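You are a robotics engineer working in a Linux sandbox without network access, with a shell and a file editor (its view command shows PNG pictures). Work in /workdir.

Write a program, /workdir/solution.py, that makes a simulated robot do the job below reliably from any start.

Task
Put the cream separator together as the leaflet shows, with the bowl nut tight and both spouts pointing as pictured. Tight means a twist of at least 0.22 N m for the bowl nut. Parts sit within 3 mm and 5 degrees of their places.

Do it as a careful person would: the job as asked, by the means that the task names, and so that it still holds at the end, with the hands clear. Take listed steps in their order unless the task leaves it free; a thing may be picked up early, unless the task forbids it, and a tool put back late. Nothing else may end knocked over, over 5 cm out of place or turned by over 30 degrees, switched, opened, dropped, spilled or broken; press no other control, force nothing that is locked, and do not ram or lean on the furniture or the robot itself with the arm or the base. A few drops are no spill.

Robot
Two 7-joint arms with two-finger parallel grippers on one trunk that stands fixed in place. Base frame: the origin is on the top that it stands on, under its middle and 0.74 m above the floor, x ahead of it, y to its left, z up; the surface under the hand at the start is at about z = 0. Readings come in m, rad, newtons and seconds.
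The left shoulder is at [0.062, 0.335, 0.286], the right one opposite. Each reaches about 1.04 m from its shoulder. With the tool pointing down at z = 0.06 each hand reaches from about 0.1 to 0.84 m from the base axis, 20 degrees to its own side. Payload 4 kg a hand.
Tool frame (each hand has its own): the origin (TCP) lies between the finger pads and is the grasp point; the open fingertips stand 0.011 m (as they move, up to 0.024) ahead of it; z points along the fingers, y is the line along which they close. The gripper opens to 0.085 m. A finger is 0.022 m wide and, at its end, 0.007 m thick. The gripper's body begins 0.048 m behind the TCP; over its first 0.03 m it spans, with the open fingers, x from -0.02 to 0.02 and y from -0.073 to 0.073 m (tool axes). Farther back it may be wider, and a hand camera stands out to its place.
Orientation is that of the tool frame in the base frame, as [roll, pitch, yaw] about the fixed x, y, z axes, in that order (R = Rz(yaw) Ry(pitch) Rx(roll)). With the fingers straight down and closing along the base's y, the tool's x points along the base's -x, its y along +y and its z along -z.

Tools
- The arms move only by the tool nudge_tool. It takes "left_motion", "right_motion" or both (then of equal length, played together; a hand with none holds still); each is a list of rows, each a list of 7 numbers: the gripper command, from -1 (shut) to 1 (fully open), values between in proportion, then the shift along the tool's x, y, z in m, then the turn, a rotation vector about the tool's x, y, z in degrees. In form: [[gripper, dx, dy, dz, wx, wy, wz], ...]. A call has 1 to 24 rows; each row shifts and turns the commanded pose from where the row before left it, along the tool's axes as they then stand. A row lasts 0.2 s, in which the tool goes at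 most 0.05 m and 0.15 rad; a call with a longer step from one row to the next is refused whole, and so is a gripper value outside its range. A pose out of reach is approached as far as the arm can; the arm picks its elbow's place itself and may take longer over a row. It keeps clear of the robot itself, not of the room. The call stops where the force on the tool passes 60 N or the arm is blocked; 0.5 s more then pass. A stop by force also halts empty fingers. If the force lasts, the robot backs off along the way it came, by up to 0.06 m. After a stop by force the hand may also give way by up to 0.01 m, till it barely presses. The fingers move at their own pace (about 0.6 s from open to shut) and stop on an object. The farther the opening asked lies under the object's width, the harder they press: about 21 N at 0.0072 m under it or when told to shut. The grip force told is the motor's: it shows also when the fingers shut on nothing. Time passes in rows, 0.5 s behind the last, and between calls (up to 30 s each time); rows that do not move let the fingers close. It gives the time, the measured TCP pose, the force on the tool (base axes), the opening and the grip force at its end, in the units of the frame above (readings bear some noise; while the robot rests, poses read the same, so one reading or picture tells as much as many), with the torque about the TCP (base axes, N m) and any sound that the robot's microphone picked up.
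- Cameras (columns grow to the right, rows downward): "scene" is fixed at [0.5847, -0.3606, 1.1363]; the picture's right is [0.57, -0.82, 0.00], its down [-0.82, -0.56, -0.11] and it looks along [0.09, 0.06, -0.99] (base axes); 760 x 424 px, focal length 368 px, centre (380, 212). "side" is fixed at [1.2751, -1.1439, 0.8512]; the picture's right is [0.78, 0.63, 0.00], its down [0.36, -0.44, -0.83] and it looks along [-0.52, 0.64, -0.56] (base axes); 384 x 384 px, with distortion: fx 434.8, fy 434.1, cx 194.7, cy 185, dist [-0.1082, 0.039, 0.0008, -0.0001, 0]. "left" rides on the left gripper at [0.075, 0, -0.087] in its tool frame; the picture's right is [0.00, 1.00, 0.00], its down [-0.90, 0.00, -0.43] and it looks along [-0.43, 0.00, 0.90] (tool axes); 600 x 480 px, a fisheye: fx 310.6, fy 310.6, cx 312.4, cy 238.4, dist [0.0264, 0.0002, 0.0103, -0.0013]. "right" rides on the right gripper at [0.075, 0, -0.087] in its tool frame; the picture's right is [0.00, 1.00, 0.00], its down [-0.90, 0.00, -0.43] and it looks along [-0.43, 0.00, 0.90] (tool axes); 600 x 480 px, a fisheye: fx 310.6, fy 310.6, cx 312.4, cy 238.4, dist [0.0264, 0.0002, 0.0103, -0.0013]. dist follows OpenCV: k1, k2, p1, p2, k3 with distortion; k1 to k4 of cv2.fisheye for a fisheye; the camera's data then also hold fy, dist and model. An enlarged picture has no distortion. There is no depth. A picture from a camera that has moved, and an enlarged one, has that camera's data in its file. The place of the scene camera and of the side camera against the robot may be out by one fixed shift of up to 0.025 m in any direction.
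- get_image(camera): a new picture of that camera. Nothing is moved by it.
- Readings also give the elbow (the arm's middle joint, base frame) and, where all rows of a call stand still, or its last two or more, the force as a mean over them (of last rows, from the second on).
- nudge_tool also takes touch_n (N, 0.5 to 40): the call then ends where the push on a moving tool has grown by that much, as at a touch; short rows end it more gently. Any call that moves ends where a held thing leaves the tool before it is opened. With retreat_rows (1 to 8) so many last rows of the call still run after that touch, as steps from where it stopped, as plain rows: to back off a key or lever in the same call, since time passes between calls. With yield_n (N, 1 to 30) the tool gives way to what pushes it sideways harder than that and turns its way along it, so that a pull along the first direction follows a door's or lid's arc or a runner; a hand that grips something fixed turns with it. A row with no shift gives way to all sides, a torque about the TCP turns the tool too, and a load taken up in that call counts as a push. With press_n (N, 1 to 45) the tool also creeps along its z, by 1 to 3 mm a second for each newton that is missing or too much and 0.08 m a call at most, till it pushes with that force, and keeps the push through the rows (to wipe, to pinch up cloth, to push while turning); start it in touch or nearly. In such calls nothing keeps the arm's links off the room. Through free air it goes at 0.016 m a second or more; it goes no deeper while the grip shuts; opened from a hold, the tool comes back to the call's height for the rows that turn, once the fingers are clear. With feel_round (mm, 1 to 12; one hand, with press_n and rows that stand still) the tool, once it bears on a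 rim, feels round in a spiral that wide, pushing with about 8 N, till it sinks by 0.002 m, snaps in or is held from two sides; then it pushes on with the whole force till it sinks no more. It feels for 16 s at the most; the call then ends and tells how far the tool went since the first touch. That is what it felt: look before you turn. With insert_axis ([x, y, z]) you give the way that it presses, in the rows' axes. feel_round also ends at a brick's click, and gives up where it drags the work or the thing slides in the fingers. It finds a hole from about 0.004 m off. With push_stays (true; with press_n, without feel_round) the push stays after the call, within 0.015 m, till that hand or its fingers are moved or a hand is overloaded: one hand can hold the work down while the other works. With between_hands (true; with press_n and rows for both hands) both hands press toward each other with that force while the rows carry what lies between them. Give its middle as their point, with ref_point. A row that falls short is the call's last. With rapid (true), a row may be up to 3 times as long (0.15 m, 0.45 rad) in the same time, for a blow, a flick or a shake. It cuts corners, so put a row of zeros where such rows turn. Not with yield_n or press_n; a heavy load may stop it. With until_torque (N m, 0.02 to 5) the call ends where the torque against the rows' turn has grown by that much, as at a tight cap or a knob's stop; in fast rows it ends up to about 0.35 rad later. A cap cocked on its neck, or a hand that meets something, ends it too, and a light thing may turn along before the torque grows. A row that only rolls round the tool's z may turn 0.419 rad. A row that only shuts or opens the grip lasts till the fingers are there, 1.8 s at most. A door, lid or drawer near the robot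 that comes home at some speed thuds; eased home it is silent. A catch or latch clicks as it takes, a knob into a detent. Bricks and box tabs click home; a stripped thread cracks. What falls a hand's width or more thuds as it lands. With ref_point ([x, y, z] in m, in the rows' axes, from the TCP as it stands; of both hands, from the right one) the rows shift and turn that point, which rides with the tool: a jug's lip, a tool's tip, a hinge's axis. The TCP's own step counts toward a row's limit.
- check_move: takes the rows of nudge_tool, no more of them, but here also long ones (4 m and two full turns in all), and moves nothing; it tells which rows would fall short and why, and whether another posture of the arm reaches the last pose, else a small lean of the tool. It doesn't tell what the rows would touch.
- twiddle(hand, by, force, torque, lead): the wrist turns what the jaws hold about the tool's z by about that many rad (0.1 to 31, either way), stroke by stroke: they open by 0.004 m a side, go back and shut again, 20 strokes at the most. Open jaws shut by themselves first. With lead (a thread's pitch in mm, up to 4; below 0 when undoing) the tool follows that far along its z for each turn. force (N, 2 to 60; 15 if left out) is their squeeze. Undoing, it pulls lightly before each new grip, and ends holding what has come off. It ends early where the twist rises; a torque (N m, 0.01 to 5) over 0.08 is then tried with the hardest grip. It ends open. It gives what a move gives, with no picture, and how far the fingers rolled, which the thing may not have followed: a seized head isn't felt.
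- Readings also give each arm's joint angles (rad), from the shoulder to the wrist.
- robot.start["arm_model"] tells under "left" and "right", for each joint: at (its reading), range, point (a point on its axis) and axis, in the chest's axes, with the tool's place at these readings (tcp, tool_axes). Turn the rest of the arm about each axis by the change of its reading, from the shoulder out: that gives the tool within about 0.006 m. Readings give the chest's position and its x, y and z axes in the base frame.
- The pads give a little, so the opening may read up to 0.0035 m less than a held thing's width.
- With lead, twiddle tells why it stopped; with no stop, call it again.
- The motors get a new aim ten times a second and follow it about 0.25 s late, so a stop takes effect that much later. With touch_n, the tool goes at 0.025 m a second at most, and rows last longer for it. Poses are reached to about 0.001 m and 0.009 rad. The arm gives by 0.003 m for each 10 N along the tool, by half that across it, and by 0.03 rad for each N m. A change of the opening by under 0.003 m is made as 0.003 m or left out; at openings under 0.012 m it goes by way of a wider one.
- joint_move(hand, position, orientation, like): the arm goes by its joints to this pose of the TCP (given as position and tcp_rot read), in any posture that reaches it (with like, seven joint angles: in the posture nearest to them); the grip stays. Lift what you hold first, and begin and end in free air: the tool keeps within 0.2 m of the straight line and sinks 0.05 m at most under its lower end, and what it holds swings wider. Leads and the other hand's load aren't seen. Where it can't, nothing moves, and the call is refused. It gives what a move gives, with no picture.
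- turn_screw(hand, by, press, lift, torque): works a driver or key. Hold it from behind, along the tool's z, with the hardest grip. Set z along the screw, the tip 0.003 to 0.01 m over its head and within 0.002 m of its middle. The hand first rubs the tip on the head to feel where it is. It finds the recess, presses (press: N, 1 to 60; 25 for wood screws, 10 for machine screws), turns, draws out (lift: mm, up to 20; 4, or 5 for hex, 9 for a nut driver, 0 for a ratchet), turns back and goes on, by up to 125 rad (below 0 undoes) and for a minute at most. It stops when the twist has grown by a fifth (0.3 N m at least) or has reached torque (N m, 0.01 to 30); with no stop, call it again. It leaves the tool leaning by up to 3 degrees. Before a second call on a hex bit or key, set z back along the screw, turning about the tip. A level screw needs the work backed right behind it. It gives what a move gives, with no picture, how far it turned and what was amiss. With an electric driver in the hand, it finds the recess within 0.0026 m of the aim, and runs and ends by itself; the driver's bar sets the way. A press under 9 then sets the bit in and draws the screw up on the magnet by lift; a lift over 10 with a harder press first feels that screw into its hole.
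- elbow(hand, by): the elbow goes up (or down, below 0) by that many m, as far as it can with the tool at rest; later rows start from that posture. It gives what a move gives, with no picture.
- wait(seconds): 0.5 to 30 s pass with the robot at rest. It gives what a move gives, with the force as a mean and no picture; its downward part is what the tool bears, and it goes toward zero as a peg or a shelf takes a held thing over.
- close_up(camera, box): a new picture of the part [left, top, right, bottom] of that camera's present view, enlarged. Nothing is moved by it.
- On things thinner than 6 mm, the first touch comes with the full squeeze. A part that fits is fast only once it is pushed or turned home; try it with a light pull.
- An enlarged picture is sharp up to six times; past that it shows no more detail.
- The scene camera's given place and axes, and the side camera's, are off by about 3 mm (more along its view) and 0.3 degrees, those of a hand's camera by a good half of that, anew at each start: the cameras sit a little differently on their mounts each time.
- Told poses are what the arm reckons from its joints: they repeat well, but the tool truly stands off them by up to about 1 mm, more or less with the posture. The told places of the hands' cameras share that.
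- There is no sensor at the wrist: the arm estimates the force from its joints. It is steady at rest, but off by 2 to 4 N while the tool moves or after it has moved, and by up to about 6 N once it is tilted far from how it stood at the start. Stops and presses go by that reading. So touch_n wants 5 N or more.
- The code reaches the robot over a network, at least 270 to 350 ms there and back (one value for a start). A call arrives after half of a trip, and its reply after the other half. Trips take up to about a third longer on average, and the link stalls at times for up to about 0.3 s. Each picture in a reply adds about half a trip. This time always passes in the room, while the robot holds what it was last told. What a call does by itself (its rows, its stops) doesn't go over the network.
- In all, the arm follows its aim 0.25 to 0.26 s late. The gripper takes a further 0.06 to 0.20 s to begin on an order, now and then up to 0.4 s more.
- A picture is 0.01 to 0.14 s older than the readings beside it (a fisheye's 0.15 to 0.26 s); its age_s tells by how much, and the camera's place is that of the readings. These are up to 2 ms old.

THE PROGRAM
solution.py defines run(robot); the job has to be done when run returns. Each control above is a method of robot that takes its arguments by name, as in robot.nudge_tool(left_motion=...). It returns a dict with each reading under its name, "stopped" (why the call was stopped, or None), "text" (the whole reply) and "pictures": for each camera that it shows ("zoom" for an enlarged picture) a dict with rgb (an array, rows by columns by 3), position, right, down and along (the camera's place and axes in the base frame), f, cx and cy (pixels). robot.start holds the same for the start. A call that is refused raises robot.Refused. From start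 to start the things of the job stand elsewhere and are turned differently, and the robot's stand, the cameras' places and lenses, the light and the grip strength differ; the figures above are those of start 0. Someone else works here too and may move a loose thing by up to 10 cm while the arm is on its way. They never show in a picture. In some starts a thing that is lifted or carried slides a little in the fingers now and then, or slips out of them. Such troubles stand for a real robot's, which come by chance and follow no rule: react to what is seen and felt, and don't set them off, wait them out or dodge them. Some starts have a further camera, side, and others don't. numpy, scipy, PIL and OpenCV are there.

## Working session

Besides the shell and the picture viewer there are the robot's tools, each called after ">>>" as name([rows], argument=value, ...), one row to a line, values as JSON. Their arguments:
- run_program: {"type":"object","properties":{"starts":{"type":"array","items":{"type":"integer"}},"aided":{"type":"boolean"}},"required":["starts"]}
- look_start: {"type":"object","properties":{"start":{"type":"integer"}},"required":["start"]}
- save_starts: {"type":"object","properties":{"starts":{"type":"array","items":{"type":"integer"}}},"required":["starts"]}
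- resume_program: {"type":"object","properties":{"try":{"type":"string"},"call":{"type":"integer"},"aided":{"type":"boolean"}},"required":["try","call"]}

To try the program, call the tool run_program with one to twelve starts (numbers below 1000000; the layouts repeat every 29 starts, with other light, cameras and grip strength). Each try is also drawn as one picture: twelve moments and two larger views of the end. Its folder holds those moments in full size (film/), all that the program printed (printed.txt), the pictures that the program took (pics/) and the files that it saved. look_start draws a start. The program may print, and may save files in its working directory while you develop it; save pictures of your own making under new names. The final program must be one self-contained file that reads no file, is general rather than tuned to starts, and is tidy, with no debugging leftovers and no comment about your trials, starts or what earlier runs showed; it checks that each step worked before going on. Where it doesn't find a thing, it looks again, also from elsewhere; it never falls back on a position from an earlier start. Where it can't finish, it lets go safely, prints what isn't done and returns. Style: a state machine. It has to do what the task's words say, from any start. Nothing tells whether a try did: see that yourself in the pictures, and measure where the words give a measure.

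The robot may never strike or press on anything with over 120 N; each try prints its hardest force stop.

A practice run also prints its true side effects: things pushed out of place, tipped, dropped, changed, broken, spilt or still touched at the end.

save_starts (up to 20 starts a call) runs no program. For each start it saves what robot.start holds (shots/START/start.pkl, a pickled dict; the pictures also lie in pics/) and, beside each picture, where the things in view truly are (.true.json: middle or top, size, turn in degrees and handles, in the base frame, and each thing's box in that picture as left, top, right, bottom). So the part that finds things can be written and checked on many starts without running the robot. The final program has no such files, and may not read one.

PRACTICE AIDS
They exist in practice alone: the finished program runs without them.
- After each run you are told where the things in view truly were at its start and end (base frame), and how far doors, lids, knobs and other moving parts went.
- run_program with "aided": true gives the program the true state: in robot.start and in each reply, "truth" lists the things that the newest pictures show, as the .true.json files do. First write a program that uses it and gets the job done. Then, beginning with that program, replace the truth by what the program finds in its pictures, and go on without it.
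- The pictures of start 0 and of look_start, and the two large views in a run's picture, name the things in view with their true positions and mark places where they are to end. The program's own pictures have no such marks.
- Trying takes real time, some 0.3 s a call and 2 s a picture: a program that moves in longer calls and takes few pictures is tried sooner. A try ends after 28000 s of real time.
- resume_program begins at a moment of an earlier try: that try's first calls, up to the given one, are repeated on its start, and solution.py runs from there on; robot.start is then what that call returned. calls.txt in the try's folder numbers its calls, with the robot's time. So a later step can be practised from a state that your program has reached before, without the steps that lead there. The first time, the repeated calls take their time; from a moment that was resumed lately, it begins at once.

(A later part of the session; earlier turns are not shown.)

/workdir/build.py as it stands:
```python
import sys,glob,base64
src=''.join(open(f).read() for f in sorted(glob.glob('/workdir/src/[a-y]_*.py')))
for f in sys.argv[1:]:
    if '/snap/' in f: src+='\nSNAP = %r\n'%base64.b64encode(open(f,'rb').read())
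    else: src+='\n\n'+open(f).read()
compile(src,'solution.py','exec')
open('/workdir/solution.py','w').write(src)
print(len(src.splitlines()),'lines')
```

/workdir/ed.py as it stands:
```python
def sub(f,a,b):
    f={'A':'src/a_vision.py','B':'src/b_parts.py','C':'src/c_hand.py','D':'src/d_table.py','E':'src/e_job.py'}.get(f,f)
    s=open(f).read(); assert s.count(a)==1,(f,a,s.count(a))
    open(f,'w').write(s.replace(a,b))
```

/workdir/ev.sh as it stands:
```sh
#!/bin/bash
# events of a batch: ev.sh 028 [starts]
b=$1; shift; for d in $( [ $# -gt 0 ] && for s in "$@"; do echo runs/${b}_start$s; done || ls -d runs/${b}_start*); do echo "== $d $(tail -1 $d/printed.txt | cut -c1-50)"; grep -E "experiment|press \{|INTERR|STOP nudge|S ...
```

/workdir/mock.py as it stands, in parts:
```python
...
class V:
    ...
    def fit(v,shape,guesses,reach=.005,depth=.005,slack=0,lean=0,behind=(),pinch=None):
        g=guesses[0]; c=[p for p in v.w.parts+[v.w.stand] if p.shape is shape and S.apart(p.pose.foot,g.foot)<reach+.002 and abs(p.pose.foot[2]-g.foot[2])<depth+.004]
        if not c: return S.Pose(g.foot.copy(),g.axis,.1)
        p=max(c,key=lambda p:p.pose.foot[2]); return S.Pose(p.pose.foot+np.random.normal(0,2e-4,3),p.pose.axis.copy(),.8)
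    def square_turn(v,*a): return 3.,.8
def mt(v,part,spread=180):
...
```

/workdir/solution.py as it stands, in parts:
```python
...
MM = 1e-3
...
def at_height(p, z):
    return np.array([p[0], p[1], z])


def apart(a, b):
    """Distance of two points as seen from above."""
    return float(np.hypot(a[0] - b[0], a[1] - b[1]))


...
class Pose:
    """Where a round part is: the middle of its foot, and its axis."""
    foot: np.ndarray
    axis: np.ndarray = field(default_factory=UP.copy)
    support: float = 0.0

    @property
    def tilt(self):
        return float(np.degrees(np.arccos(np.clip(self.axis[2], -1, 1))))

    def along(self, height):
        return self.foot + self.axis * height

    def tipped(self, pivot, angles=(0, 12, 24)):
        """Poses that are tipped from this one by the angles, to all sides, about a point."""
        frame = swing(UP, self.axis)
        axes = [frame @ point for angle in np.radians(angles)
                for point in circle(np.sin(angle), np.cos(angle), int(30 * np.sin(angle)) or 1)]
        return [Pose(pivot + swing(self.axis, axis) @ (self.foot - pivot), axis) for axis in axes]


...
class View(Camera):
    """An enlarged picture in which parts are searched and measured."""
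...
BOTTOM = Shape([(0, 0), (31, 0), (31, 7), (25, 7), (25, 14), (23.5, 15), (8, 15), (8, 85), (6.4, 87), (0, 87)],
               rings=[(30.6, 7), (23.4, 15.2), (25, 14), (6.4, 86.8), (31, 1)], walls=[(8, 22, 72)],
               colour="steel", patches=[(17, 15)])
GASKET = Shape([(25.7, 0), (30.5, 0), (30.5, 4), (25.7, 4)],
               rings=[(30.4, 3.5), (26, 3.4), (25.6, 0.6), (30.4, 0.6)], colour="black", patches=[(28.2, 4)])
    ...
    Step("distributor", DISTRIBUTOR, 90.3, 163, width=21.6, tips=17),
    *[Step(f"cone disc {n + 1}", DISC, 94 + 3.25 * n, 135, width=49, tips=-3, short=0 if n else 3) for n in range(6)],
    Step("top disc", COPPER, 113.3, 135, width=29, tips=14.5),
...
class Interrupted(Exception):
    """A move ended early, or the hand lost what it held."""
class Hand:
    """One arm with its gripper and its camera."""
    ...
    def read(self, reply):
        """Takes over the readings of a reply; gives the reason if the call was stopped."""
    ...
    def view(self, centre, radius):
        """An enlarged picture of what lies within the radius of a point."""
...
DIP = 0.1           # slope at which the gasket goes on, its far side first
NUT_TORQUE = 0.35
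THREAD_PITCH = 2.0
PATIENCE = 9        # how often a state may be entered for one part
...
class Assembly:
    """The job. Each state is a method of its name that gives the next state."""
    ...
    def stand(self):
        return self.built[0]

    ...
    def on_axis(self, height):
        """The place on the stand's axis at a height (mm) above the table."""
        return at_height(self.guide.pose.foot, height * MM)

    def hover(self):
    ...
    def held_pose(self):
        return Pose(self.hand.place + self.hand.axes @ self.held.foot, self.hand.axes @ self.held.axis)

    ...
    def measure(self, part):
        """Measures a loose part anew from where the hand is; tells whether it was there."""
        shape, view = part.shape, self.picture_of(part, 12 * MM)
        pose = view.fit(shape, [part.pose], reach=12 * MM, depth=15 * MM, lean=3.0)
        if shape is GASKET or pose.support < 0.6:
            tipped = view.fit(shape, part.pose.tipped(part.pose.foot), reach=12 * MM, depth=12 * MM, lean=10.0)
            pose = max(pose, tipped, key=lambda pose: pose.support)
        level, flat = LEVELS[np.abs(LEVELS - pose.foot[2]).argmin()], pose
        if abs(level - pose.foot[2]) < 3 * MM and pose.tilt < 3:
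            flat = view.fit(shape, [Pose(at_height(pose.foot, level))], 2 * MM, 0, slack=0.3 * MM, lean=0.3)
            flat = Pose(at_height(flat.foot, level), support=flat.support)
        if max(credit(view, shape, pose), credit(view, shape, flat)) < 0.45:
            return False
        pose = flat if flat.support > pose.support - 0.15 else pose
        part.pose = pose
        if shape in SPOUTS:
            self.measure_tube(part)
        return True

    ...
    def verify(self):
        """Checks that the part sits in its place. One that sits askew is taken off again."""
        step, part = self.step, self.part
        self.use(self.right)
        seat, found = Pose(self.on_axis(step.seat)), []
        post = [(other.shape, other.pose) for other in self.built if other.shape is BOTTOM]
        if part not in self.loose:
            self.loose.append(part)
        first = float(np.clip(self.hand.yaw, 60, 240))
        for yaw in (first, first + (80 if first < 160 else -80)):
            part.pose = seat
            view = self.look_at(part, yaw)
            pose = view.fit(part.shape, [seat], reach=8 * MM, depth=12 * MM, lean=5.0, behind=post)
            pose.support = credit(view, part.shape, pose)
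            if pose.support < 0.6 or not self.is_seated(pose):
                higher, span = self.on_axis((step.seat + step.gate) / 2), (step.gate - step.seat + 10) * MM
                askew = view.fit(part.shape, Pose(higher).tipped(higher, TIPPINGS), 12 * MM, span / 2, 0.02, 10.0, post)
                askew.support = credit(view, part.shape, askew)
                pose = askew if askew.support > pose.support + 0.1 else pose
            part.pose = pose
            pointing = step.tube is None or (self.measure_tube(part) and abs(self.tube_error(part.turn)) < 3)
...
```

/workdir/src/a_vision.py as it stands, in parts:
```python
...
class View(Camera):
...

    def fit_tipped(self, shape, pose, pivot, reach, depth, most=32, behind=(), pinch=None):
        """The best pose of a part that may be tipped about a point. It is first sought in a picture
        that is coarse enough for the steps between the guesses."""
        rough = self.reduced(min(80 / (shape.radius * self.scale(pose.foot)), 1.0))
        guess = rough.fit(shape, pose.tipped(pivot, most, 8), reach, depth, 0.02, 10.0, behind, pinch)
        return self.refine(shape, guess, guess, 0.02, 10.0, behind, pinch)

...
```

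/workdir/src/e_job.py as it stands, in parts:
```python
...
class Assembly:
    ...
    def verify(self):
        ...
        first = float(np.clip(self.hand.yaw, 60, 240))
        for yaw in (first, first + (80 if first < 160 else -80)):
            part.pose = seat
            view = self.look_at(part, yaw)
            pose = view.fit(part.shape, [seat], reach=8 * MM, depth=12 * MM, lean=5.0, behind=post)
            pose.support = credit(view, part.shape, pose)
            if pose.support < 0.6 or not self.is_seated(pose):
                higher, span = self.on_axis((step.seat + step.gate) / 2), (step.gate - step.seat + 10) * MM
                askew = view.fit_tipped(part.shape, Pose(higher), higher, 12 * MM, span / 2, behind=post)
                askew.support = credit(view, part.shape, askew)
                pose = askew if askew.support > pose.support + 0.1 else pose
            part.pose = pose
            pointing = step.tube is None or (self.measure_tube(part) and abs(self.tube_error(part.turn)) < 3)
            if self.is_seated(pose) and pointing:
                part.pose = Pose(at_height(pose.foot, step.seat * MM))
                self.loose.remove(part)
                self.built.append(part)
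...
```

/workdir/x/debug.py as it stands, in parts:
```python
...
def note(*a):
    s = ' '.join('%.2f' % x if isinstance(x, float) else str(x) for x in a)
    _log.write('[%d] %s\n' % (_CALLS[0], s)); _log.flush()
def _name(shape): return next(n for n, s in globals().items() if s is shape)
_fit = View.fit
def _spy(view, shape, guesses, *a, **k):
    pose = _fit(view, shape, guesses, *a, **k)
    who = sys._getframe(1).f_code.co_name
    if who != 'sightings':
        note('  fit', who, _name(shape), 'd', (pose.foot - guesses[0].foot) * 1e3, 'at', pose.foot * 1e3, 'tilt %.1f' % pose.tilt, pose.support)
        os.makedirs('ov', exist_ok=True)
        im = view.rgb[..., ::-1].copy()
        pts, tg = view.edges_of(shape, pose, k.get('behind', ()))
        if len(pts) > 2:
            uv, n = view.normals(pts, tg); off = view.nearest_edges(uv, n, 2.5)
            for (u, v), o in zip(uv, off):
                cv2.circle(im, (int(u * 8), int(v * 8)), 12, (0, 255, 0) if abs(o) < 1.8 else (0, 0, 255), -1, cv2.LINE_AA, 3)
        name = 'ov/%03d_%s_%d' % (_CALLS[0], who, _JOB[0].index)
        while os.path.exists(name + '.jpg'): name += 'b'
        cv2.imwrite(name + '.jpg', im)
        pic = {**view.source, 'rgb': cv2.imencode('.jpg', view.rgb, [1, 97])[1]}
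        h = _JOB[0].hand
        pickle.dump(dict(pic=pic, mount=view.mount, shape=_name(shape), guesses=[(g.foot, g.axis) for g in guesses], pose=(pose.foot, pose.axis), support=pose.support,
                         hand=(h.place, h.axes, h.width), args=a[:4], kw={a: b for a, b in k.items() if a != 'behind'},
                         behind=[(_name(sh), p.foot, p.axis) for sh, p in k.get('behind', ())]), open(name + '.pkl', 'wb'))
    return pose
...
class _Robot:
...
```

```bash
cd /workdir && cat > e4.py <<'EOF'
from ed import sub
sub('B','width=49, tips=-3, short=0 if n else 3)','width=49, tips=-3, short=4)')
sub('E','''        """The place on the stand's axis at a height (mm) above the table."""
        return at_height(self.guide.pose.foot, height * MM)
''','''        """The place over the guide at a height (mm) above the table, a little toward the stand's middle."""
        guide, middle = self.guide.pose.foot, self.stand.pose.foot
        return at_height(guide + (middle - guide) * PLAY / max(apart(guide, middle), PLAY), height * MM)
''')
sub('E','''NUT_TORQUE = 0.35
''','''PLAY = 0.6 * MM     # how far a part may be set off the middle of the one below
NUT_TORQUE = 0.35
''')
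sub('E','''    @property
    def wanted(self):''','''    @property
    def post(self):
        """The bowl's post, which hides some of each part that is put over it."""
        return [(part.shape, part.pose) for part in self.built if part.shape is BOTTOM]

    @property
    def wanted(self):''')
sub('E','''        post = [(other.shape, other.pose) for other in self.built if other.shape is BOTTOM]
''','')
sub('E','lean=5.0, behind=post)','lean=5.0, behind=self.post)')
sub('E','span / 2, behind=post)','span / 2, behind=self.post)')
sub('E','''depth=15 * MM, lean=3.0)
        if shape is GASKET or pose.support < 0.6:
            tipped = view.fit_tipped(shape, Pose(part.pose.foot), part.pose.foot, 12 * MM, 14 * MM, most=40)
''','''depth=15 * MM, lean=3.0, behind=self.post)
        if shape is GASKET or pose.support < 0.7:
            tipped = view.fit_tipped(shape, Pose(part.pose.foot), part.pose.foot, 12 * MM, 14 * MM, 40, self.post)
''')
EOF
python3 e4.py; python3 - <<'EOF'
import re
s=open('/workdir/x/debug.py').read()
if '_ft =' not in s:
    s=s.replace('''def _spy(view, shape, guesses, *a, **k):
    pose = _fit(view, shape, guesses, *a, **k)
    who = sys._getframe(1).f_code.co_name
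    if who != 'sightings':
''','''def _spy(view, shape, guesses, *a, **k):
    return _report(view, shape, guesses, _fit(view, shape, guesses, *a, **k), sys._getframe(1).f_code.co_name, a, k)
_ft = View.fit_tipped
def _spy2(view, shape, pose, pivot, reach, depth, most=32, behind=(), pinch=None):
    got = _ft(view, shape, pose, pivot, reach, depth, most, behind, pinch)
    return _report(view, shape, [pose], got, sys._getframe(1).f_code.co_name, (pivot, reach, depth, most), dict(behind=behind, pinch=pinch))
View.fit_tipped = _spy2
def _report(view, shape, guesses, pose, who, a, k):
    if who not in ('sightings', 'fit_tipped', '_spy2') and (who != 'fallen_sightings' or pose.support > 0.5):
''')
    open('/workdir/x/debug.py','w').write(s)
EOF
cat > x/slip.py <<'EOF'
import random
_SL = dict(left=None, done=set(), rng=None)
_pk = Assembly.pick
def _pick(self):
    if self.index not in _SL['done']:
        _SL['done'].add(self.index)
        if _SL['rng'].random() < _SL['p'].get(self.index, 0.3): _SL['left'] = _SL['rng'].randint(3, 17)
    return _pk(self)
Assembly.pick = _pick
_al = Assembly.align
def _align(self):
    _SL['left'] = None
    return _al(self)
Assembly.align = _align
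_pl = Hand.play
def _play(self, rows, **k):
    if self.hold and _SL['left'] is not None and not k:
        if len(rows) < _SL['left']:
            _SL['left'] -= len(rows)
        else:
            n, _SL['left'] = _SL['left'], None
            rows = [list(r) for r in rows[:n + 1]]
            self.opening = min(self.width + 0.006, 0.085)
            for r in rows[-2:]: r[0] = 2 * self.opening / 0.085 - 1
            self.hold = None
            _pl(self, rows)
            note('experiment: dropped', _name(_JOB[0].part.shape), self.side, _JOB[0].held_pose().foot * 1e3)
            raise Interrupted('dropped on purpose')
    return _pl(self, rows, **k)
Hand.play = _play
def run(robot):
    _SL['rng'] = random.Random(int(abs(robot.start['left_position'][0] * 1e4) + abs(robot.start['right_position'][1] * 1e4)) + int(robot.start['pictures']['scene']['rgb'].sum()))
    _SL['p'] = {0: .25, 1: .25, 2: .3, **{i: .2 for i in range(3, 9)}, 9: .4, 10: .4, 11: .4, 12: .5, 13: .5, 14: .5, 15: .5, 16: .6, 17: .8}
    Assembly(_Robot(robot)).run()
EOF
python3 - <<'EOF'
s=open('/workdir/mock.py').read()
if 'fit_tipped' not in s:
    s=s.replace("    def square_turn(v,*a)","    def fit_tipped(v,shape,pose,pivot,reach,depth,most=32,behind=(),pinch=None): return v.fit(shape,[pose],reach,depth)\n    def square_turn(v,*a)")
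    open('/workdir/mock.py','w').write(s)
EOF
python3 mock.py 0.3 0 4 2>&1 | cut -c1-200 | head; python3 build.py x/debug.py x/slip.py && python3 -m pyflakes solution.py 2>/dev/null | head
```

```text
The separator is assembled.
0 True t=1099 calls=505 ['force stop', 'slip GASKET', 'force stop', 'jam DISTRIBUTOR', 'jam DISC', 'slip DISC', 'jam DISC', 'askew DISC', 'jam DISC', 'force stop', 'jam HOOD', 'force stop', 'askew CHA
The separator is assembled.
1 True t=1086 calls=492 ['force stop', 'moved DISC', 'jam DISC', 'slip DISC', 'askew DISC', 'askew DISC', 'force stop', 'slip DISC', 'jam SKIM', 'jam SKIM', 'askew CHAMBER', 'force stop'] [306, 56]
The separator is assembled.
2 True t=1077 calls=478 ['askew DISTRIBUTOR', 'askew DISC', 'askew DISC', 'force stop', 'moved DISC', 'slip DISC', 'slip DISC', 'slip DISC'] [306, 56]
Not done: gasket, distributor, cone disc 1, cone disc 2, cone disc 3, cone disc 4, cone disc 5, cone disc 6, top disc, hood, bowl nut, skim milk spout, cream spout, float chamber, float, tank, plug
3 False t=398 calls=195 ['askew BOTTOM', 'jam BOTTOM', 'jam BOTTOM', 'slip BOTTOM', 'askew BOTTOM', 'jam BOTTOM', 'askew GASKET', 'force stop', 'moved NUT', 'moved NUT'] [143, -90]
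    release0 askew BOTTOM verify0 locate0 approach0 pick0 carry0 align0 insert0 jam BOTTOM jam BOTTOM slip BOTTOM askew BOTTOM recover0 verify0 locate0 approach0 pick0 carry0 align0 insert0 jam BOTTOM
1618 lines
```

>>> run_program(starts=[0,1,2,3,4,5,6,7])

```text
start 0: the program ran to its end; ended at 1272 s after 481 calls; force stops 0; side effects: none; picture: runs/032_start0/film.png
truly, at the start (base frame, m): separator stand middle [0.506, -0.191, 0.048], turned 92.0 degrees; bowl bottom middle [0.499, -0.408, 0.054], turned 86.0 degrees; bowl gasket middle [0.674, -0.342, 0.024], turned 86.0 degrees; milk distributor middle [0.494, -0.486, 0.032], turned 86.0 degrees; cone disc middle [0.573, -0.57, 0.029], turned 86.0 degrees; cone disc middle [0.568, -0.648, 0.029], turned 86.0 degrees; cone disc middle [0.579, -0.492, 0.029], turned 86.0 degrees; cone disc middle [0.653, -0.654, 0.029], turned 86.0 degrees; cone disc middle [0.658, -0.576, 0.029], turned 86.0 degrees; cone disc middle [0.664, -0.498, 0.029], turned 86.0 degrees; copper top disc middle [0.584, -0.414, 0.035], turned 86.0 degrees; bowl hood middle [0.489, -0.564, 0.039], turned 86.0 degrees; skim milk spout middle [0.625, 0.006, 0.033], turned 136.0 degrees; cream spout middle [0.649, 0.17, 0.04], turned -97.0 degrees; float chamber middle [0.447, -0.005, 0.028], turned 88.0 degrees; milk float middle [0.669, -0.42, 0.022], turned 86.0 degrees
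truly, at the end (base frame, m): separator stand middle [0.506, -0.191, 0.048], turned 92.0 degrees; bowl bottom middle [0.549, -0.19, 0.12], turned -5.0 degrees; bowl gasket middle [0.549, -0.19, 0.085], turned 86.0 degrees; milk distributor middle [0.55, -0.19, 0.113], turned 79.0 degrees; cone disc middle [0.55, -0.19, 0.107], turned 79.0 degrees; cone disc middle [0.55, -0.19, 0.113], turned 80.0 degrees; cone disc middle [0.55, -0.19, 0.1], turned 79.0 degrees; cone disc middle [0.55, -0.191, 0.116], turned 80.0 degrees; cone disc middle [0.55, -0.19, 0.11], turned 79.0 degrees; cone disc middle [0.55, -0.19, 0.103], turned 79.0 degrees; copper top disc middle [0.55, -0.191, 0.126], turned 80.0 degrees; bowl hood middle [0.55, -0.19, 0.116], turned 78.0 degrees; skim milk spout middle [0.565, -0.209, 0.097], turned -53.0 degrees; cream spout middle [0.563, -0.169, 0.142], turned 57.0 degrees; float chamber middle [0.55, -0.189, 0.182], turned 91.0 degrees; milk float middle [0.549, -0.189, 0.187], turned 86.0 degrees
The separator is assembled.

start 1: the program ran to its end; ended at 523 s after 207 calls; force stops 0; side effects: none; picture: runs/032_start1/film.png
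truly, at the start (base frame, m): separator stand middle [0.5, -0.19, 0.048], turned 90.0 degrees; bowl bottom middle [0.48, -0.402, 0.054], turned 86.0 degrees; bowl gasket middle [0.654, -0.335, 0.024], turned 86.0 degrees; milk distributor middle [0.475, -0.48, 0.032], turned 86.0 degrees; cone disc middle [0.555, -0.563, 0.029], turned 86.0 degrees; cone disc middle [0.55, -0.641, 0.029], turned 86.0 degrees; cone disc middle [0.56, -0.485, 0.029], turned 86.0 degrees; cone disc middle [0.635, -0.646, 0.029], turned 86.0 degrees; cone disc middle [0.64, -0.568, 0.029], turned 86.0 degrees; cone disc middle [0.645, -0.491, 0.029], turned 86.0 degrees; copper top disc middle [0.565, -0.407, 0.035], turned 86.0 degrees; bowl hood middle [0.47, -0.558, 0.039], turned 86.0 degrees; skim milk spout middle [0.619, 0.003, 0.033], turned 143.0 degrees; cream spout middle [0.623, 0.168, 0.04], turned -90.0 degrees; float chamber middle [0.443, -0.029, 0.028], turned 95.0 degrees; milk float middle [0.649, -0.413, 0.022], turned 86.0 degrees
truly, at the end (base frame, m): separator stand middle [0.5, -0.19, 0.048], turned 90.0 degrees; bowl bottom middle [0.543, -0.19, 0.12], turned 88.0 degrees; bowl gasket middle [0.542, -0.19, 0.085], turned 100.0 degrees; milk distributor middle [0.543, -0.19, 0.113], turned 87.0 degrees; cone disc middle [0.486, -0.446, 0.016], turned 79.0 degrees; cone disc middle [0.55, -0.641, 0.029], turned 87.0 degrees; cone disc middle [0.543, -0.19, 0.1], turned 86.0 degrees; cone disc middle [0.635, -0.646, 0.029], turned 87.0 degrees; cone disc middle [0.64, -0.568, 0.029], turned 87.0 degrees; cone disc middle [0.543, -0.19, 0.104], turned 86.0 degrees; copper top disc middle [0.564, -0.407, 0.035], turned 87.0 degrees; bowl hood middle [0.47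, -0.558, 0.039], turned 87.0 degrees; skim milk spout middle [0.619, 0.003, 0.033], turned 143.0 degrees; cream spout middle [0.623, 0.168, 0.04], turned -90.0 degrees; float chamber middle [0.443, -0.029, 0.028], turned 95.0 degrees; milk float middle [0.649, -0.412, 0.022], turned 87.0 degrees
Not done: cone disc 3, cone disc 4, cone disc 5, cone disc 6, top disc, hood, bowl nut, skim milk spout, cream spout, float chamber, float, tank, plug

start 2: the program ran to its end; ended at 601 s after 250 calls; force stops 0; side effects: none; picture: runs/032_start2/film.png
truly, at the start (base frame, m): separator stand middle [0.5, -0.19, 0.048], turned 90.0 degrees; bowl bottom middle [0.502, -0.408, 0.054], turned 92.0 degrees; bowl gasket middle [0.669, -0.324, 0.024], turned 92.0 degrees; milk distributor middle [0.505, -0.486, 0.032], turned 92.0 degrees; cone disc middle [0.592, -0.56, 0.029], turned 92.0 degrees; cone disc middle [0.595, -0.638, 0.029], turned 92.0 degrees; cone disc middle [0.589, -0.483, 0.029], turned 92.0 degrees; cone disc middle [0.68, -0.635, 0.029], turned 92.0 degrees; cone disc middle [0.677, -0.557, 0.029], turned 92.0 degrees; cone disc middle [0.674, -0.479, 0.029], turned 92.0 degrees; copper top disc middle [0.587, -0.405, 0.035], turned 92.0 degrees; bowl hood middle [0.507, -0.564, 0.039], turned 92.0 degrees; skim milk spout middle [0.623, -0.004, 0.033], turned 141.0 degrees; cream spout middle [0.633, 0.162, 0.04], turned -92.0 degrees; float chamber middle [0.447, -0.03, 0.028], turned 93.0 degrees; milk float middle [0.672, -0.402, 0.022], turned 92.0 degrees
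truly, at the end (base frame, m): separator stand middle [0.5, -0.19, 0.048], turned 90.0 degrees; bowl bottom middle [0.543, -0.19, 0.12], turned 90.0 degrees; bowl gasket middle [0.544, -0.189, 0.085], turned 99.0 degrees; milk distributor middle [0.543, -0.19, 0.113], turned 92.0 degrees; cone disc middle [0.543, -0.19, 0.107], turned -152.0 degrees; cone disc middle [0.65, -0.607, 0.016], turned 153.0 degrees; cone disc middle [0.543, -0.19, 0.1], turned 92.0 degrees; cone disc middle [0.682, -0.636, 0.029], turned 91.0 degrees; cone disc middle [0.543, -0.19, 0.11], turned 93.0 degrees; cone disc middle [0.543, -0.19, 0.104], turned 91.0 degrees; copper top disc middle [0.587, -0.404, 0.035], turned 92.0 degrees; bowl hood middle [0.507, -0.564, 0.039], turned 92.0 degrees; skim milk spout middle [0.623, -0.004, 0.033], turned 141.0 degrees; cream spout middle [0.633, 0.162, 0.04], turned -92.0 degrees; float chamber middle [0.447, -0.03, 0.028], turned 93.0 degrees; milk float middle [0.672, -0.402, 0.022], turned 92.0 degrees
Not done: cone disc 5, cone disc 6, top disc, hood, bowl nut, skim milk spout, cream spout, float chamber, float, tank, plug

start 3: the program ran to its end; ended at 1411 s after 576 calls; force stops 0; side effects: none; picture: runs/032_start3/film.png
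truly, at the start (base frame, m): separator stand middle [0.509, -0.191, 0.048], turned 92.0 degrees; bowl bottom middle [0.495, -0.412, 0.054], turned 90.0 degrees; bowl gasket middle [0.665, -0.334, 0.024], turned 90.0 degrees; milk distributor middle [0.495, -0.49, 0.032], turned 90.0 degrees; cone disc middle [0.58, -0.568, 0.029], turned 90.0 degrees; cone disc middle [0.58, -0.646, 0.029], turned 90.0 degrees; cone disc middle [0.58, -0.49, 0.029], turned 90.0 degrees; cone disc middle [0.665, -0.646, 0.029], turned 90.0 degrees; cone disc middle [0.665, -0.568, 0.029], turned 90.0 degrees; cone disc middle [0.665, -0.49, 0.029], turned 90.0 degrees; copper top disc middle [0.58, -0.412, 0.035], turned 90.0 degrees; bowl hood middle [0.495, -0.568, 0.039], turned 90.0 degrees; skim milk spout middle [0.634, 0.001, 0.033], turned 138.0 degrees; cream spout middle [0.653, 0.165, 0.04], turned -95.0 degrees; float chamber middle [0.457, -0.015, 0.028], turned 90.0 degrees; milk float middle [0.665, -0.412, 0.022], turned 90.0 degrees
truly, at the end (base frame, m): separator stand middle [0.509, -0.191, 0.048], turned 92.0 degrees; bowl bottom middle [0.552, -0.189, 0.12], turned 89.0 degrees; bowl gasket middle [0.552, -0.189, 0.085], turned 97.0 degrees; milk distributor middle [0.552, -0.189, 0.113], turned 87.0 degrees; cone disc middle [0.553, -0.189, 0.107], turned 87.0 degrees; cone disc middle [0.553, -0.189, 0.113], turned 88.0 degrees; cone disc middle [0.553, -0.189, 0.1], turned 86.0 degrees; cone disc middle [0.553, -0.189, 0.116], turned 88.0 degrees; cone disc middle [0.553, -0.189, 0.11], turned 88.0 degrees; cone disc middle [0.553, -0.189, 0.103], turned 87.0 degrees; copper top disc middle [0.553, -0.189, 0.126], turned 87.0 degrees; bowl hood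 middle [0.552, -0.188, 0.116], turned 87.0 degrees; skim milk spout middle [0.567, -0.208, 0.097], turned -53.0 degrees; cream spout middle [0.565, -0.167, 0.142], turned 57.0 degrees; float chamber middle [0.552, -0.187, 0.182], turned 90.0 degrees; milk float middle [0.551, -0.187, 0.187], turned 90.0 degrees
Not done: plug

start 4: the program ran to its end; ended at 642 s after 250 calls; force stops 0; side effects: none; picture: runs/032_start4/film.png
truly, at the start (base frame, m): separator stand middle [0.5, -0.188, 0.048], turned 91.0 degrees; bowl bottom middle [0.508, -0.41, 0.054], turned 87.0 degrees; bowl gasket middle [0.681, -0.34, 0.024], turned 87.0 degrees; milk distributor middle [0.504, -0.487, 0.032], turned 87.0 degrees; cone disc middle [0.585, -0.569, 0.029], turned 87.0 degrees; cone disc middle [0.581, -0.647, 0.029], turned 87.0 degrees; cone disc middle [0.589, -0.492, 0.029], turned 87.0 degrees; cone disc middle [0.666, -0.651, 0.029], turned 87.0 degrees; cone disc middle [0.67, -0.574, 0.029], turned 87.0 degrees; cone disc middle [0.674, -0.496, 0.029], turned 87.0 degrees; copper top disc middle [0.593, -0.414, 0.035], turned 87.0 degrees; bowl hood middle [0.5, -0.565, 0.039], turned 87.0 degrees; skim milk spout middle [0.634, -0.005, 0.033], turned 138.0 degrees; cream spout middle [0.652, 0.16, 0.04], turned -95.0 degrees; float chamber middle [0.457, -0.022, 0.028], turned 90.0 degrees; milk float middle [0.678, -0.418, 0.022], turned 87.0 degrees
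truly, at the end (base frame, m): separator stand middle [0.5, -0.188, 0.048], turned 91.0 degrees; bowl bottom middle [0.543, -0.188, 0.12], turned 88.0 degrees; bowl gasket middle [0.543, -0.188, 0.085], turned 97.0 degrees; milk distributor middle [0.543, -0.187, 0.113], turned 87.0 degrees; cone disc middle [0.543, -0.188, 0.107], turned 87.0 degrees; cone disc middle [0.565, -0.467, 0.016], turned -73.0 degrees; cone disc middle [0.543, -0.188, 0.1], turned 86.0 degrees; cone disc middle [0.66, -0.66, 0.029], turned 88.0 degrees; cone disc middle [0.543, -0.187, 0.11], turned 87.0 degrees; cone disc middle [0.543, -0.188, 0.104], turned 85.0 degrees; copper top disc middle [0.586, -0.422, 0.035], turned 88.0 degrees; bowl hood middle [0.505, -0.586, 0.039], turned 91.0 degrees; skim milk spout middle [0.634, -0.005, 0.033], turned 138.0 degrees; cream spout middle [0.652, 0.16, 0.04], turned -95.0 degrees; float chamber middle [0.457, -0.022, 0.028], turned 90.0 degrees; milk float middle [0.67, -0.426, 0.022], turned 88.0 degrees
Not done: cone disc 5, cone disc 6, top disc, hood, bowl nut, skim milk spout, cream spout, float chamber, float, tank, plug

start 5: the program ran to its end; ended at 1281 s after 502 calls; force stops 0; side effects: none; picture: runs/032_start5/film.png
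truly, at the start (base frame, m): separator stand middle [0.492, -0.189, 0.048], turned 88.0 degrees; bowl bottom middle [0.495, -0.412, 0.054], turned 90.0 degrees; bowl gasket middle [0.665, -0.334, 0.024], turned 90.0 degrees; milk distributor middle [0.495, -0.49, 0.032], turned 90.0 degrees; cone disc middle [0.58, -0.568, 0.029], turned 90.0 degrees; cone disc middle [0.58, -0.646, 0.029], turned 90.0 degrees; cone disc middle [0.58, -0.49, 0.029], turned 90.0 degrees; cone disc middle [0.665, -0.646, 0.029], turned 90.0 degrees; cone disc middle [0.665, -0.568, 0.029], turned 90.0 degrees; cone disc middle [0.665, -0.49, 0.029], turned 90.0 degrees; copper top disc middle [0.58, -0.412, 0.035], turned 90.0 degrees; bowl hood middle [0.495, -0.568, 0.039], turned 90.0 degrees; skim milk spout middle [0.625, -0.001, 0.033], turned 138.0 degrees; cream spout middle [0.643, 0.163, 0.04], turned -95.0 degrees; float chamber middle [0.447, -0.018, 0.028], turned 90.0 degrees; milk float middle [0.665, -0.412, 0.022], turned 90.0 degrees
truly, at the end (base frame, m): separator stand middle [0.492, -0.189, 0.048], turned 88.0 degrees; bowl bottom middle [0.535, -0.19, 0.12], turned 85.0 degrees; bowl gasket middle [0.535, -0.189, 0.085], turned 94.0 degrees; milk distributor middle [0.535, -0.19, 0.113], turned 91.0 degrees; cone disc middle [0.535, -0.19, 0.107], turned 84.0 degrees; cone disc middle [0.535, -0.191, 0.113], turned 84.0 degrees; cone disc middle [0.535, -0.19, 0.1], turned 90.0 degrees; cone disc middle [0.535, -0.19, 0.116], turned 86.0 degrees; cone disc middle [0.536, -0.19, 0.11], turned 86.0 degrees; cone disc middle [0.535, -0.19, 0.103], turned 86.0 degrees; copper top disc middle [0.536, -0.19, 0.126], turned 85.0 degrees; bowl hood middle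 [0.535, -0.19, 0.116], turned 84.0 degrees; skim milk spout middle [0.548, -0.211, 0.097], turned -57.0 degrees; cream spout middle [0.549, -0.17, 0.142], turned 53.0 degrees; float chamber middle [0.534, -0.19, 0.182], turned 91.0 degrees; milk float middle [0.533, -0.189, 0.187], turned 95.0 degrees
Not done: plug

start 6: the program ran to its end; ended at 1204 s after 476 calls; force stops 0; side effects: none; picture: runs/032_start6/film.png
truly, at the start (base frame, m): separator stand middle [0.5, -0.19, 0.048], turned 90.0 degrees; bowl bottom middle [0.505, -0.414, 0.054], turned 88.0 degrees; bowl gasket middle [0.678, -0.342, 0.024], turned 88.0 degrees; milk distributor middle [0.503, -0.492, 0.032], turned 88.0 degrees; cone disc middle [0.585, -0.572, 0.029], turned 88.0 degrees; cone disc middle [0.582, -0.65, 0.029], turned 88.0 degrees; cone disc middle [0.588, -0.495, 0.029], turned 88.0 degrees; cone disc middle [0.667, -0.653, 0.029], turned 88.0 degrees; cone disc middle [0.67, -0.575, 0.029], turned 88.0 degrees; cone disc middle [0.673, -0.497, 0.029], turned 88.0 degrees; copper top disc middle [0.59, -0.417, 0.035], turned 88.0 degrees; bowl hood middle [0.5, -0.57, 0.039], turned 88.0 degrees; skim milk spout middle [0.625, 0.0, 0.033], turned 137.0 degrees; cream spout middle [0.646, 0.164, 0.04], turned -96.0 degrees; float chamber middle [0.447, -0.014, 0.028], turned 89.0 degrees; milk float middle [0.675, -0.419, 0.022], turned 88.0 degrees
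truly, at the end (base frame, m): separator stand middle [0.5, -0.19, 0.048], turned 90.0 degrees; bowl bottom middle [0.543, -0.19, 0.12], turned 87.0 degrees; bowl gasket middle [0.543, -0.19, 0.085], turned 95.0 degrees; milk distributor middle [0.543, -0.191, 0.113], turned 84.0 degrees; cone disc middle [0.543, -0.19, 0.107], turned 85.0 degrees; cone disc middle [0.543, -0.191, 0.113], turned 84.0 degrees; cone disc middle [0.543, -0.19, 0.1], turned 84.0 degrees; cone disc middle [0.543, -0.191, 0.116], turned 85.0 degrees; cone disc middle [0.543, -0.191, 0.11], turned 86.0 degrees; cone disc middle [0.543, -0.19, 0.103], turned 85.0 degrees; copper top disc middle [0.543, -0.191, 0.126], turned 85.0 degrees; bowl hood middle [0.543, -0.19, 0.116], turned 85.0 degrees; skim milk spout middle [0.557, -0.21, 0.097], turned -55.0 degrees; cream spout middle [0.557, -0.169, 0.142], turned 55.0 degrees; float chamber middle [0.544, -0.189, 0.182], turned 90.0 degrees; milk float middle [0.543, -0.189, 0.187], turned 87.0 degrees
The separator is assembled.

start 7: the program ran to its end; ended at 766 s after 319 calls; force stops 0; side effects: none; picture: runs/032_start7/film.png
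truly, at the start (base frame, m): separator stand middle [0.492, -0.19, 0.048], turned 90.0 degrees; bowl bottom middle [0.495, -0.412, 0.054], turned 90.0 degrees; bowl gasket middle [0.665, -0.334, 0.024], turned 90.0 degrees; milk distributor middle [0.495, -0.49, 0.032], turned 90.0 degrees; cone disc middle [0.58, -0.568, 0.029], turned 90.0 degrees; cone disc middle [0.58, -0.646, 0.029], turned 90.0 degrees; cone disc middle [0.58, -0.49, 0.029], turned 90.0 degrees; cone disc middle [0.665, -0.646, 0.029], turned 90.0 degrees; cone disc middle [0.665, -0.568, 0.029], turned 90.0 degrees; cone disc middle [0.665, -0.49, 0.029], turned 90.0 degrees; copper top disc middle [0.58, -0.412, 0.035], turned 90.0 degrees; bowl hood middle [0.495, -0.568, 0.039], turned 90.0 degrees; skim milk spout middle [0.647, -0.002, 0.033], turned 142.0 degrees; cream spout middle [0.654, 0.164, 0.04], turned -91.0 degrees; float chamber middle [0.471, -0.031, 0.028], turned 94.0 degrees; milk float middle [0.665, -0.412, 0.022], turned 90.0 degrees
truly, at the end (base frame, m): separator stand middle [0.492, -0.19, 0.048], turned 90.0 degrees; bowl bottom middle [0.535, -0.19, 0.12], turned 91.0 degrees; bowl gasket middle [0.534, -0.19, 0.085], turned 100.0 degrees; milk distributor middle [0.535, -0.19, 0.113], turned 91.0 degrees; cone disc middle [0.536, -0.19, 0.107], turned 90.0 degrees; cone disc middle [0.536, -0.19, 0.113], turned 91.0 degrees; cone disc middle [0.535, -0.19, 0.1], turned 93.0 degrees; cone disc middle [0.536, -0.19, 0.116], turned 91.0 degrees; cone disc middle [0.536, -0.19, 0.11], turned 86.0 degrees; cone disc middle [0.535, -0.19, 0.103], turned 91.0 degrees; copper top disc middle [0.535, -0.19, 0.126], turned 89.0 degrees; bowl hood middle [0.534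, -0.19, 0.116], turned 100.0 degrees; skim milk spout middle [0.647, -0.002, 0.033], turned 142.0 degrees; cream spout middle [0.654, 0.164, 0.04], turned -91.0 degrees; float chamber middle [0.471, -0.031, 0.028], turned 94.0 degrees; milk float middle [0.665, -0.412, 0.022], turned 90.0 degrees
Not done: bowl nut, skim milk spout, cream spout, float chamber, float, tank, plug
```

```bash
cd /workdir && W=135 ./ev.sh 032 | grep -v "search(\|-> SEARCH\|dropped on purpose"
```

```text
== runs/032_start0 The separator is assembled.
[38] experiment: dropped BOTTOM right [ 499.9 -408.5  110.4]
[57]   press {'press_n': 6, 'until_torque': 0.15} [ 549.5 -189.8  143.8] [-3.138, -0.002, -0.918] [0.2, 0.8, 4.5] right joints allow a 
[59]   STOP nudge_tool stopped in row 12 (right hand): the torque grew by the amount asked; the commanded pose is now the measured one
[59]   press {'press_n': 6, 'until_torque': 0.15} [ 549.8 -189.5  139.8] [-3.14, -0.001, -1.362] [0.2, 1.6, 1.2] right joints allow a t
[214]   TEXT nudge_tool ion: [-0.0, -0.0001, 0.2859] chest axes: [[1.0, 0.0, 0.0], [0.0, 1.0, 0.0], [0.0, 0.0, 1.0]] heard: thud
[214] experiment: dropped DISC right [ 605.7 -444.8  114.5]
[245] experiment: dropped COPPER right [ 575.  -353.8   88.2]
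[314] experiment: dropped SKIM right [635.5 -27.9 126.1]
[388]   TEXT nudge_tool ion: [-0.0, -0.0001, 0.2859] chest axes: [[1.0, 0.0, 0.0], [0.0, 1.0, 0.0], [0.0, 0.0, 1.0]] heard: thud
[388] experiment: dropped CHAMBER right [454.  -26.1 149. ]
[438]   TEXT nudge_tool ion: [-0.0, -0.0001, 0.2859] chest axes: [[1.0, 0.0, 0.0], [0.0, 1.0, 0.0], [0.0, 0.0, 1.0]] heard: thud
[438] experiment: dropped TANK right [483.9   3.3 163.7]
== runs/032_start1 Not done: cone disc 3, cone disc 4, cone disc 5, c
[39]   TEXT nudge_tool ion: [-0.0001, -0.0, 0.2858] chest axes: [[1.0, 0.0, 0.0], [0.0, 1.0, 0.0], [0.0, 0.0, 1.0]] heard: thud
[39] experiment: dropped BOTTOM right [ 507.4 -304.   134.1]
[157] experiment: dropped DISC right [ 547.7 -398.3  111.4]
[165] approach(5) INTERRUPTED something is in the fingers' way [ 492.6 -442.9   31.7] w 63.4 [-0.1  1.2  0.1  0.9  0.   1.8  0.2]
[170] approach(5) INTERRUPTED something is in the fingers' way [ 491.  -443.8   31. ] w 63.4 [-0.1  1.3  0.1  0.7  0.1  1.9  0.2]
[172]   TEXT nudge_tool f reach, approached as far as the arm can: row 2 (row 2: joint 6 at its end (1 is at the shoulder); short by 0.
[178] approach(5) INTERRUPTED something is in the fingers' way [ 491.4 -443.9   31. ] w 63.4 [-0.1  1.3  0.2  0.8 -0.   1.9  0.2]
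[183] approach(5) INTERRUPTED something is in the fingers' way [ 492.7 -444.    30.9] w 63.4 [-0.1  1.4  0.2  0.7 -0.   1.9  0.2]
[188] approach(5) INTERRUPTED something is in the fingers' way [ 492.7 -444.5   30.7] w 63.4 [-0.1  1.4  0.2  0.7  0.   1.9  0.2]
[190]   TEXT nudge_tool f reach, approached as far as the arm can: row 2 (row 2: joint 6 at its end (1 is at the shoulder); short by 0.
[200] approach(5) INTERRUPTED something is in the fingers' way [ 485.2 -443.9   27.6] w 63.4 [-0.   0.7  0.3  1.9 -0.4  0.6  0.1]
[205] approach(5) INTERRUPTED something is in the fingers' way [ 485.5 -444.2   27.8] w 63.4 [-0.2  0.7  0.1  1.9 -0.1  0.6  0.9]
== runs/032_start2 Not done: cone disc 5, cone disc 6, top disc, hood
[140] experiment: dropped DISC right [ 571.2 -398.3  112.7]
[151]   STOP nudge_tool stopped in row 4 (right hand): the held thing left the tool; the commanded pose is now the measured one
[151] pick(5) INTERRUPTED the part left the fingers [ 555.5 -470.6   53. ] w 0.0 [-0.2  0.8  0.1  1.6 -0.1  0.8  0.6]
[161]   STOP nudge_tool stopped in row 5 (right hand): the held thing left the tool; the commanded pose is now the measured one
[161] pick(5) INTERRUPTED the part left the fingers [ 551.3 -468.9   57.1] w 0.0 [-0.2  0.8  0.1  1.6 -0.1  0.8  0.6]
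[181]   STOP nudge_tool stopped in row 5 (right hand): the held thing left the tool; the commanded pose is now the measured one
[181] pick(5) INTERRUPTED the part left the fingers [ 552.4 -466.4   57.5] w 0.0 [-0.3  0.8  0.   1.6 -0.   0.8  0.6]
[193] pick(5) -> LOCATE t=484 w 60.0 [-16  42   0  92   0  45  31]
[197] approach(5) INTERRUPTED something is in the fingers' way [ 548.3 -457.6   52.8] w 62.8 [-0.3  0.8 -0.1  1.6  0.1  0.8  0.9]
[243] experiment: dropped DISC right [ 592.8 -615.   112.7]
[249] locate(7) -> LOCATE t=594
[249] locate(7) -> GIVE_UP t=594
== runs/032_start3 Not done: plug
[38]   TEXT nudge_tool osition: [0.0, -0.0, 0.2857] chest axes: [[1.0, 0.0, 0.0], [0.0, 1.0, 0.0], [0.0, 0.0, 1.0]] heard: thud
[38] experiment: dropped BOTTOM right [ 526.  -289.3  151.7]
[67]   STOP nudge_tool stopped in row 2 (right hand): the held thing left the tool; the commanded pose is now the measured one
[121] experiment: dropped DISC right [ 574.1 -424.6   81.1]
[307] experiment: dropped SKIM right [653.4 -15.1  40.4]
[348] approach(13) -> LOCATE t=951
[356] locate(13) -> LOCATE t=971
[434] experiment: dropped TANK right [476.8 171.1  40.3]
[470] experiment: dropped PLUG right [ 509.  -536.2   89.8]
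[532]   TEXT nudge_tool f reach, approached as far as the arm can: row 7 (row 7: joint 6 at its end (1 is at the shoulder); short by 0.
[532] approach(17) INTERRUPTED out of reach [ 599.3 -413.2  244.1] w 35.6 [-0.1  1.   0.1  0.5 -0.   2.   0.2]
[533]   TEXT nudge_tool f reach, approached as far as the arm can: row 1 (row 1: joint 6 at its end (1 is at the shoulder); short by 0.
== runs/032_start4 Not done: cone disc 5, cone disc 6, top disc, hood
[182] experiment: dropped DISC right [ 563.9 -464.   113.5]
[194] approach(7) INTERRUPTED something is in the fingers' way [ 576.6 -451.9   44.9] w 63.2 [0.1 1.1 0.1 1.1 0.5 1.5 0.8]
[201] approach(7) INTERRUPTED something is in the fingers' way [ 566.5 -467.7   51.9] w 63.2 [-1.1  1.1 -0.7  1.6 -0.2  0.7  1.9]
[210] approach(7) INTERRUPTED something is in the fingers' way [ 575.1 -452.3   31.6] w 63.2 [ 0.6  1.3  1.   1.4 -0.3  1.1 -1.6]
[229] approach(7) INTERRUPTED something is in the fingers' way [ 562.6 -465.5   58.4] w 63.2 [-1.   0.9 -0.5  1.8 -0.8  0.5  2.2]
[238] approach(7) INTERRUPTED something is in the fingers' way [ 565.2 -468.1   64.4] w 63.2 [-0.4  0.8  0.4  1.9 -1.4  1.  -0.6]
[248] approach(7) INTERRUPTED something is in the fingers' way [ 568.3 -462.1   42.6] w 63.2 [-0.6  0.9  0.2  1.9 -1.5  1.  -0.4]
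== runs/032_start5 Not done: plug
[84] experiment: dropped DISTRIBUTOR right [ 503.4 -425.5   83.6]
[183]   STOP nudge_tool stopped in row 3 (right hand): it sank and bears again, or is held from two sides; the commanded pose is now th
[183]   press {'press_n': 10, 'feel_round': 3} [ 533.7 -191.2  124.3] [3.126, -0.014, 0.004] [1.4, 1.3, 0.2] right joints allow a turn 
[185] insert(6) -> CARRY t=451 [ 0.  -2.2 93. ] w 48.6
[195]   press {'press_n': 10, 'feel_round': 3} [ 536.5 -189.7  123.3] [3.115, 0.002, 0.011] [1.4, 3.0, 6.5] right joints allow a turn a
[197] insert(6) -> CARRY t=488 [ 0.9 -2.6 93.1] w 48.6
[207]   press {'press_n': 10, 'feel_round': 3} [ 536.8 -188.8  122.4] [3.11, -0.009, 0.012] [-1.1, 3.4, 7.8] right joints allow a turn 
[229]   STOP nudge_tool stopped in row 3 (right hand): it sank and bears again, or is held from two sides; the commanded pose is now th
[229]   press {'press_n': 10, 'feel_round': 3} [ 537.4 -190.3  127.1] [3.138, 0.005, -0.009] [0.5, -1.6, 3.0] right joints allow a turn
[242]   TEXT nudge_tool on: [0.0001, 0.0001, 0.2858] chest axes: [[1.0, 0.0, 0.0], [0.0, 1.0, 0.0], [0.0, 0.0, 1.0]] heard: thud
[242] experiment: dropped DISC right [ 612.3 -462.7  109.3]
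[414] experiment: dropped FLOAT right [ 646.1 -377.3   70.5]
[446] experiment: dropped TANK right [466.1 168.8  40.1]
[478]   TEXT nudge_tool on: [0.0001, 0.0001, 0.2858] chest axes: [[1.0, 0.0, 0.0], [0.0, 1.0, 0.0], [0.0, 0.0, 1.0]] heard: thud
[478] experiment: dropped PLUG right [ 499.7 -601.7   69.9]
[501] locate(17) -> LOCATE t=1276
[501] locate(17) -> GIVE_UP t=1276
== runs/032_start6 The separator is assembled.
[102] experiment: dropped DISC right [ 587.9 -496.3   52.1]
[167] experiment: dropped DISC right [ 669.1 -576.3   52.6]
[295]   TEXT nudge_tool tion: [0.0001, -0.0, 0.2858] chest axes: [[1.0, 0.0, 0.0], [0.0, 1.0, 0.0], [0.0, 0.0, 1.0]] heard: thud
[295] experiment: dropped SKIM right [617.5 -46.4 159.4]
[384] experiment: dropped FLOAT right [ 674.6 -420.6   39.8]
[416] experiment: dropped TANK right [468.  169.8  76.7]
[450] experiment: dropped PLUG right [ 496.8 -647.4   69. ]
== runs/032_start7 Not done: bowl nut, skim milk spout, cream spout, 
[163] experiment: dropped DISC right [ 633.8 -477.9   84.7]
[268]   TEXT nudge_tool tion: [0.0, -0.0001, 0.2857] chest axes: [[1.0, 0.0, 0.0], [0.0, 1.0, 0.0], [0.0, 0.0, 1.0]] heard: thud
[268] experiment: dropped NUT right [ 554.3 -252.4  180.6]
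[275] approach(11) INTERRUPTED out of reach [ 576.2 -270.4   64.4] w 47.6 [ 0.6  0.9  0.4  1.5  0.1  1.  -1.9]
[281] approach(11) INTERRUPTED something is in the fingers' way [ 571.3 -274.4   49.8] w 48.5 [ 0.2  0.9 -0.3  1.5  0.7  1.1  0.8]
[287] approach(11) INTERRUPTED out of reach [ 576.1 -270.1   64. ] w 48.5 [ 0.7  0.9  0.7  1.5 -0.2  1.  -1.7]
[293] approach(11) INTERRUPTED something is in the fingers' way [ 571.5 -273.6   51. ] w 48.5 [ 0.3  0.9 -0.   1.5  0.5  1.   0.9]
[298] approach(11) INTERRUPTED out of reach [ 577.2 -270.6   64. ] w 48.5 [ 0.7  0.9  0.6  1.5 -0.1  1.  -1.7]
[306] approach(11) INTERRUPTED something is in the fingers' way [ 571.  -274.    50.2] w 48.5 [0.4 0.9 0.  1.5 0.4 1.  0.9]
[311] approach(11) INTERRUPTED out of reach [ 577.8 -270.8   78. ] w 48.5 [ 0.6  0.9  0.6  1.5 -0.1  0.9 -1.2]
[315] approach(11) INTERRUPTED out of reach [ 577.2 -270.3   64. ] w 48.5 [ 0.7  1.   0.7  1.5 -0.2  1.  -1.7]
```

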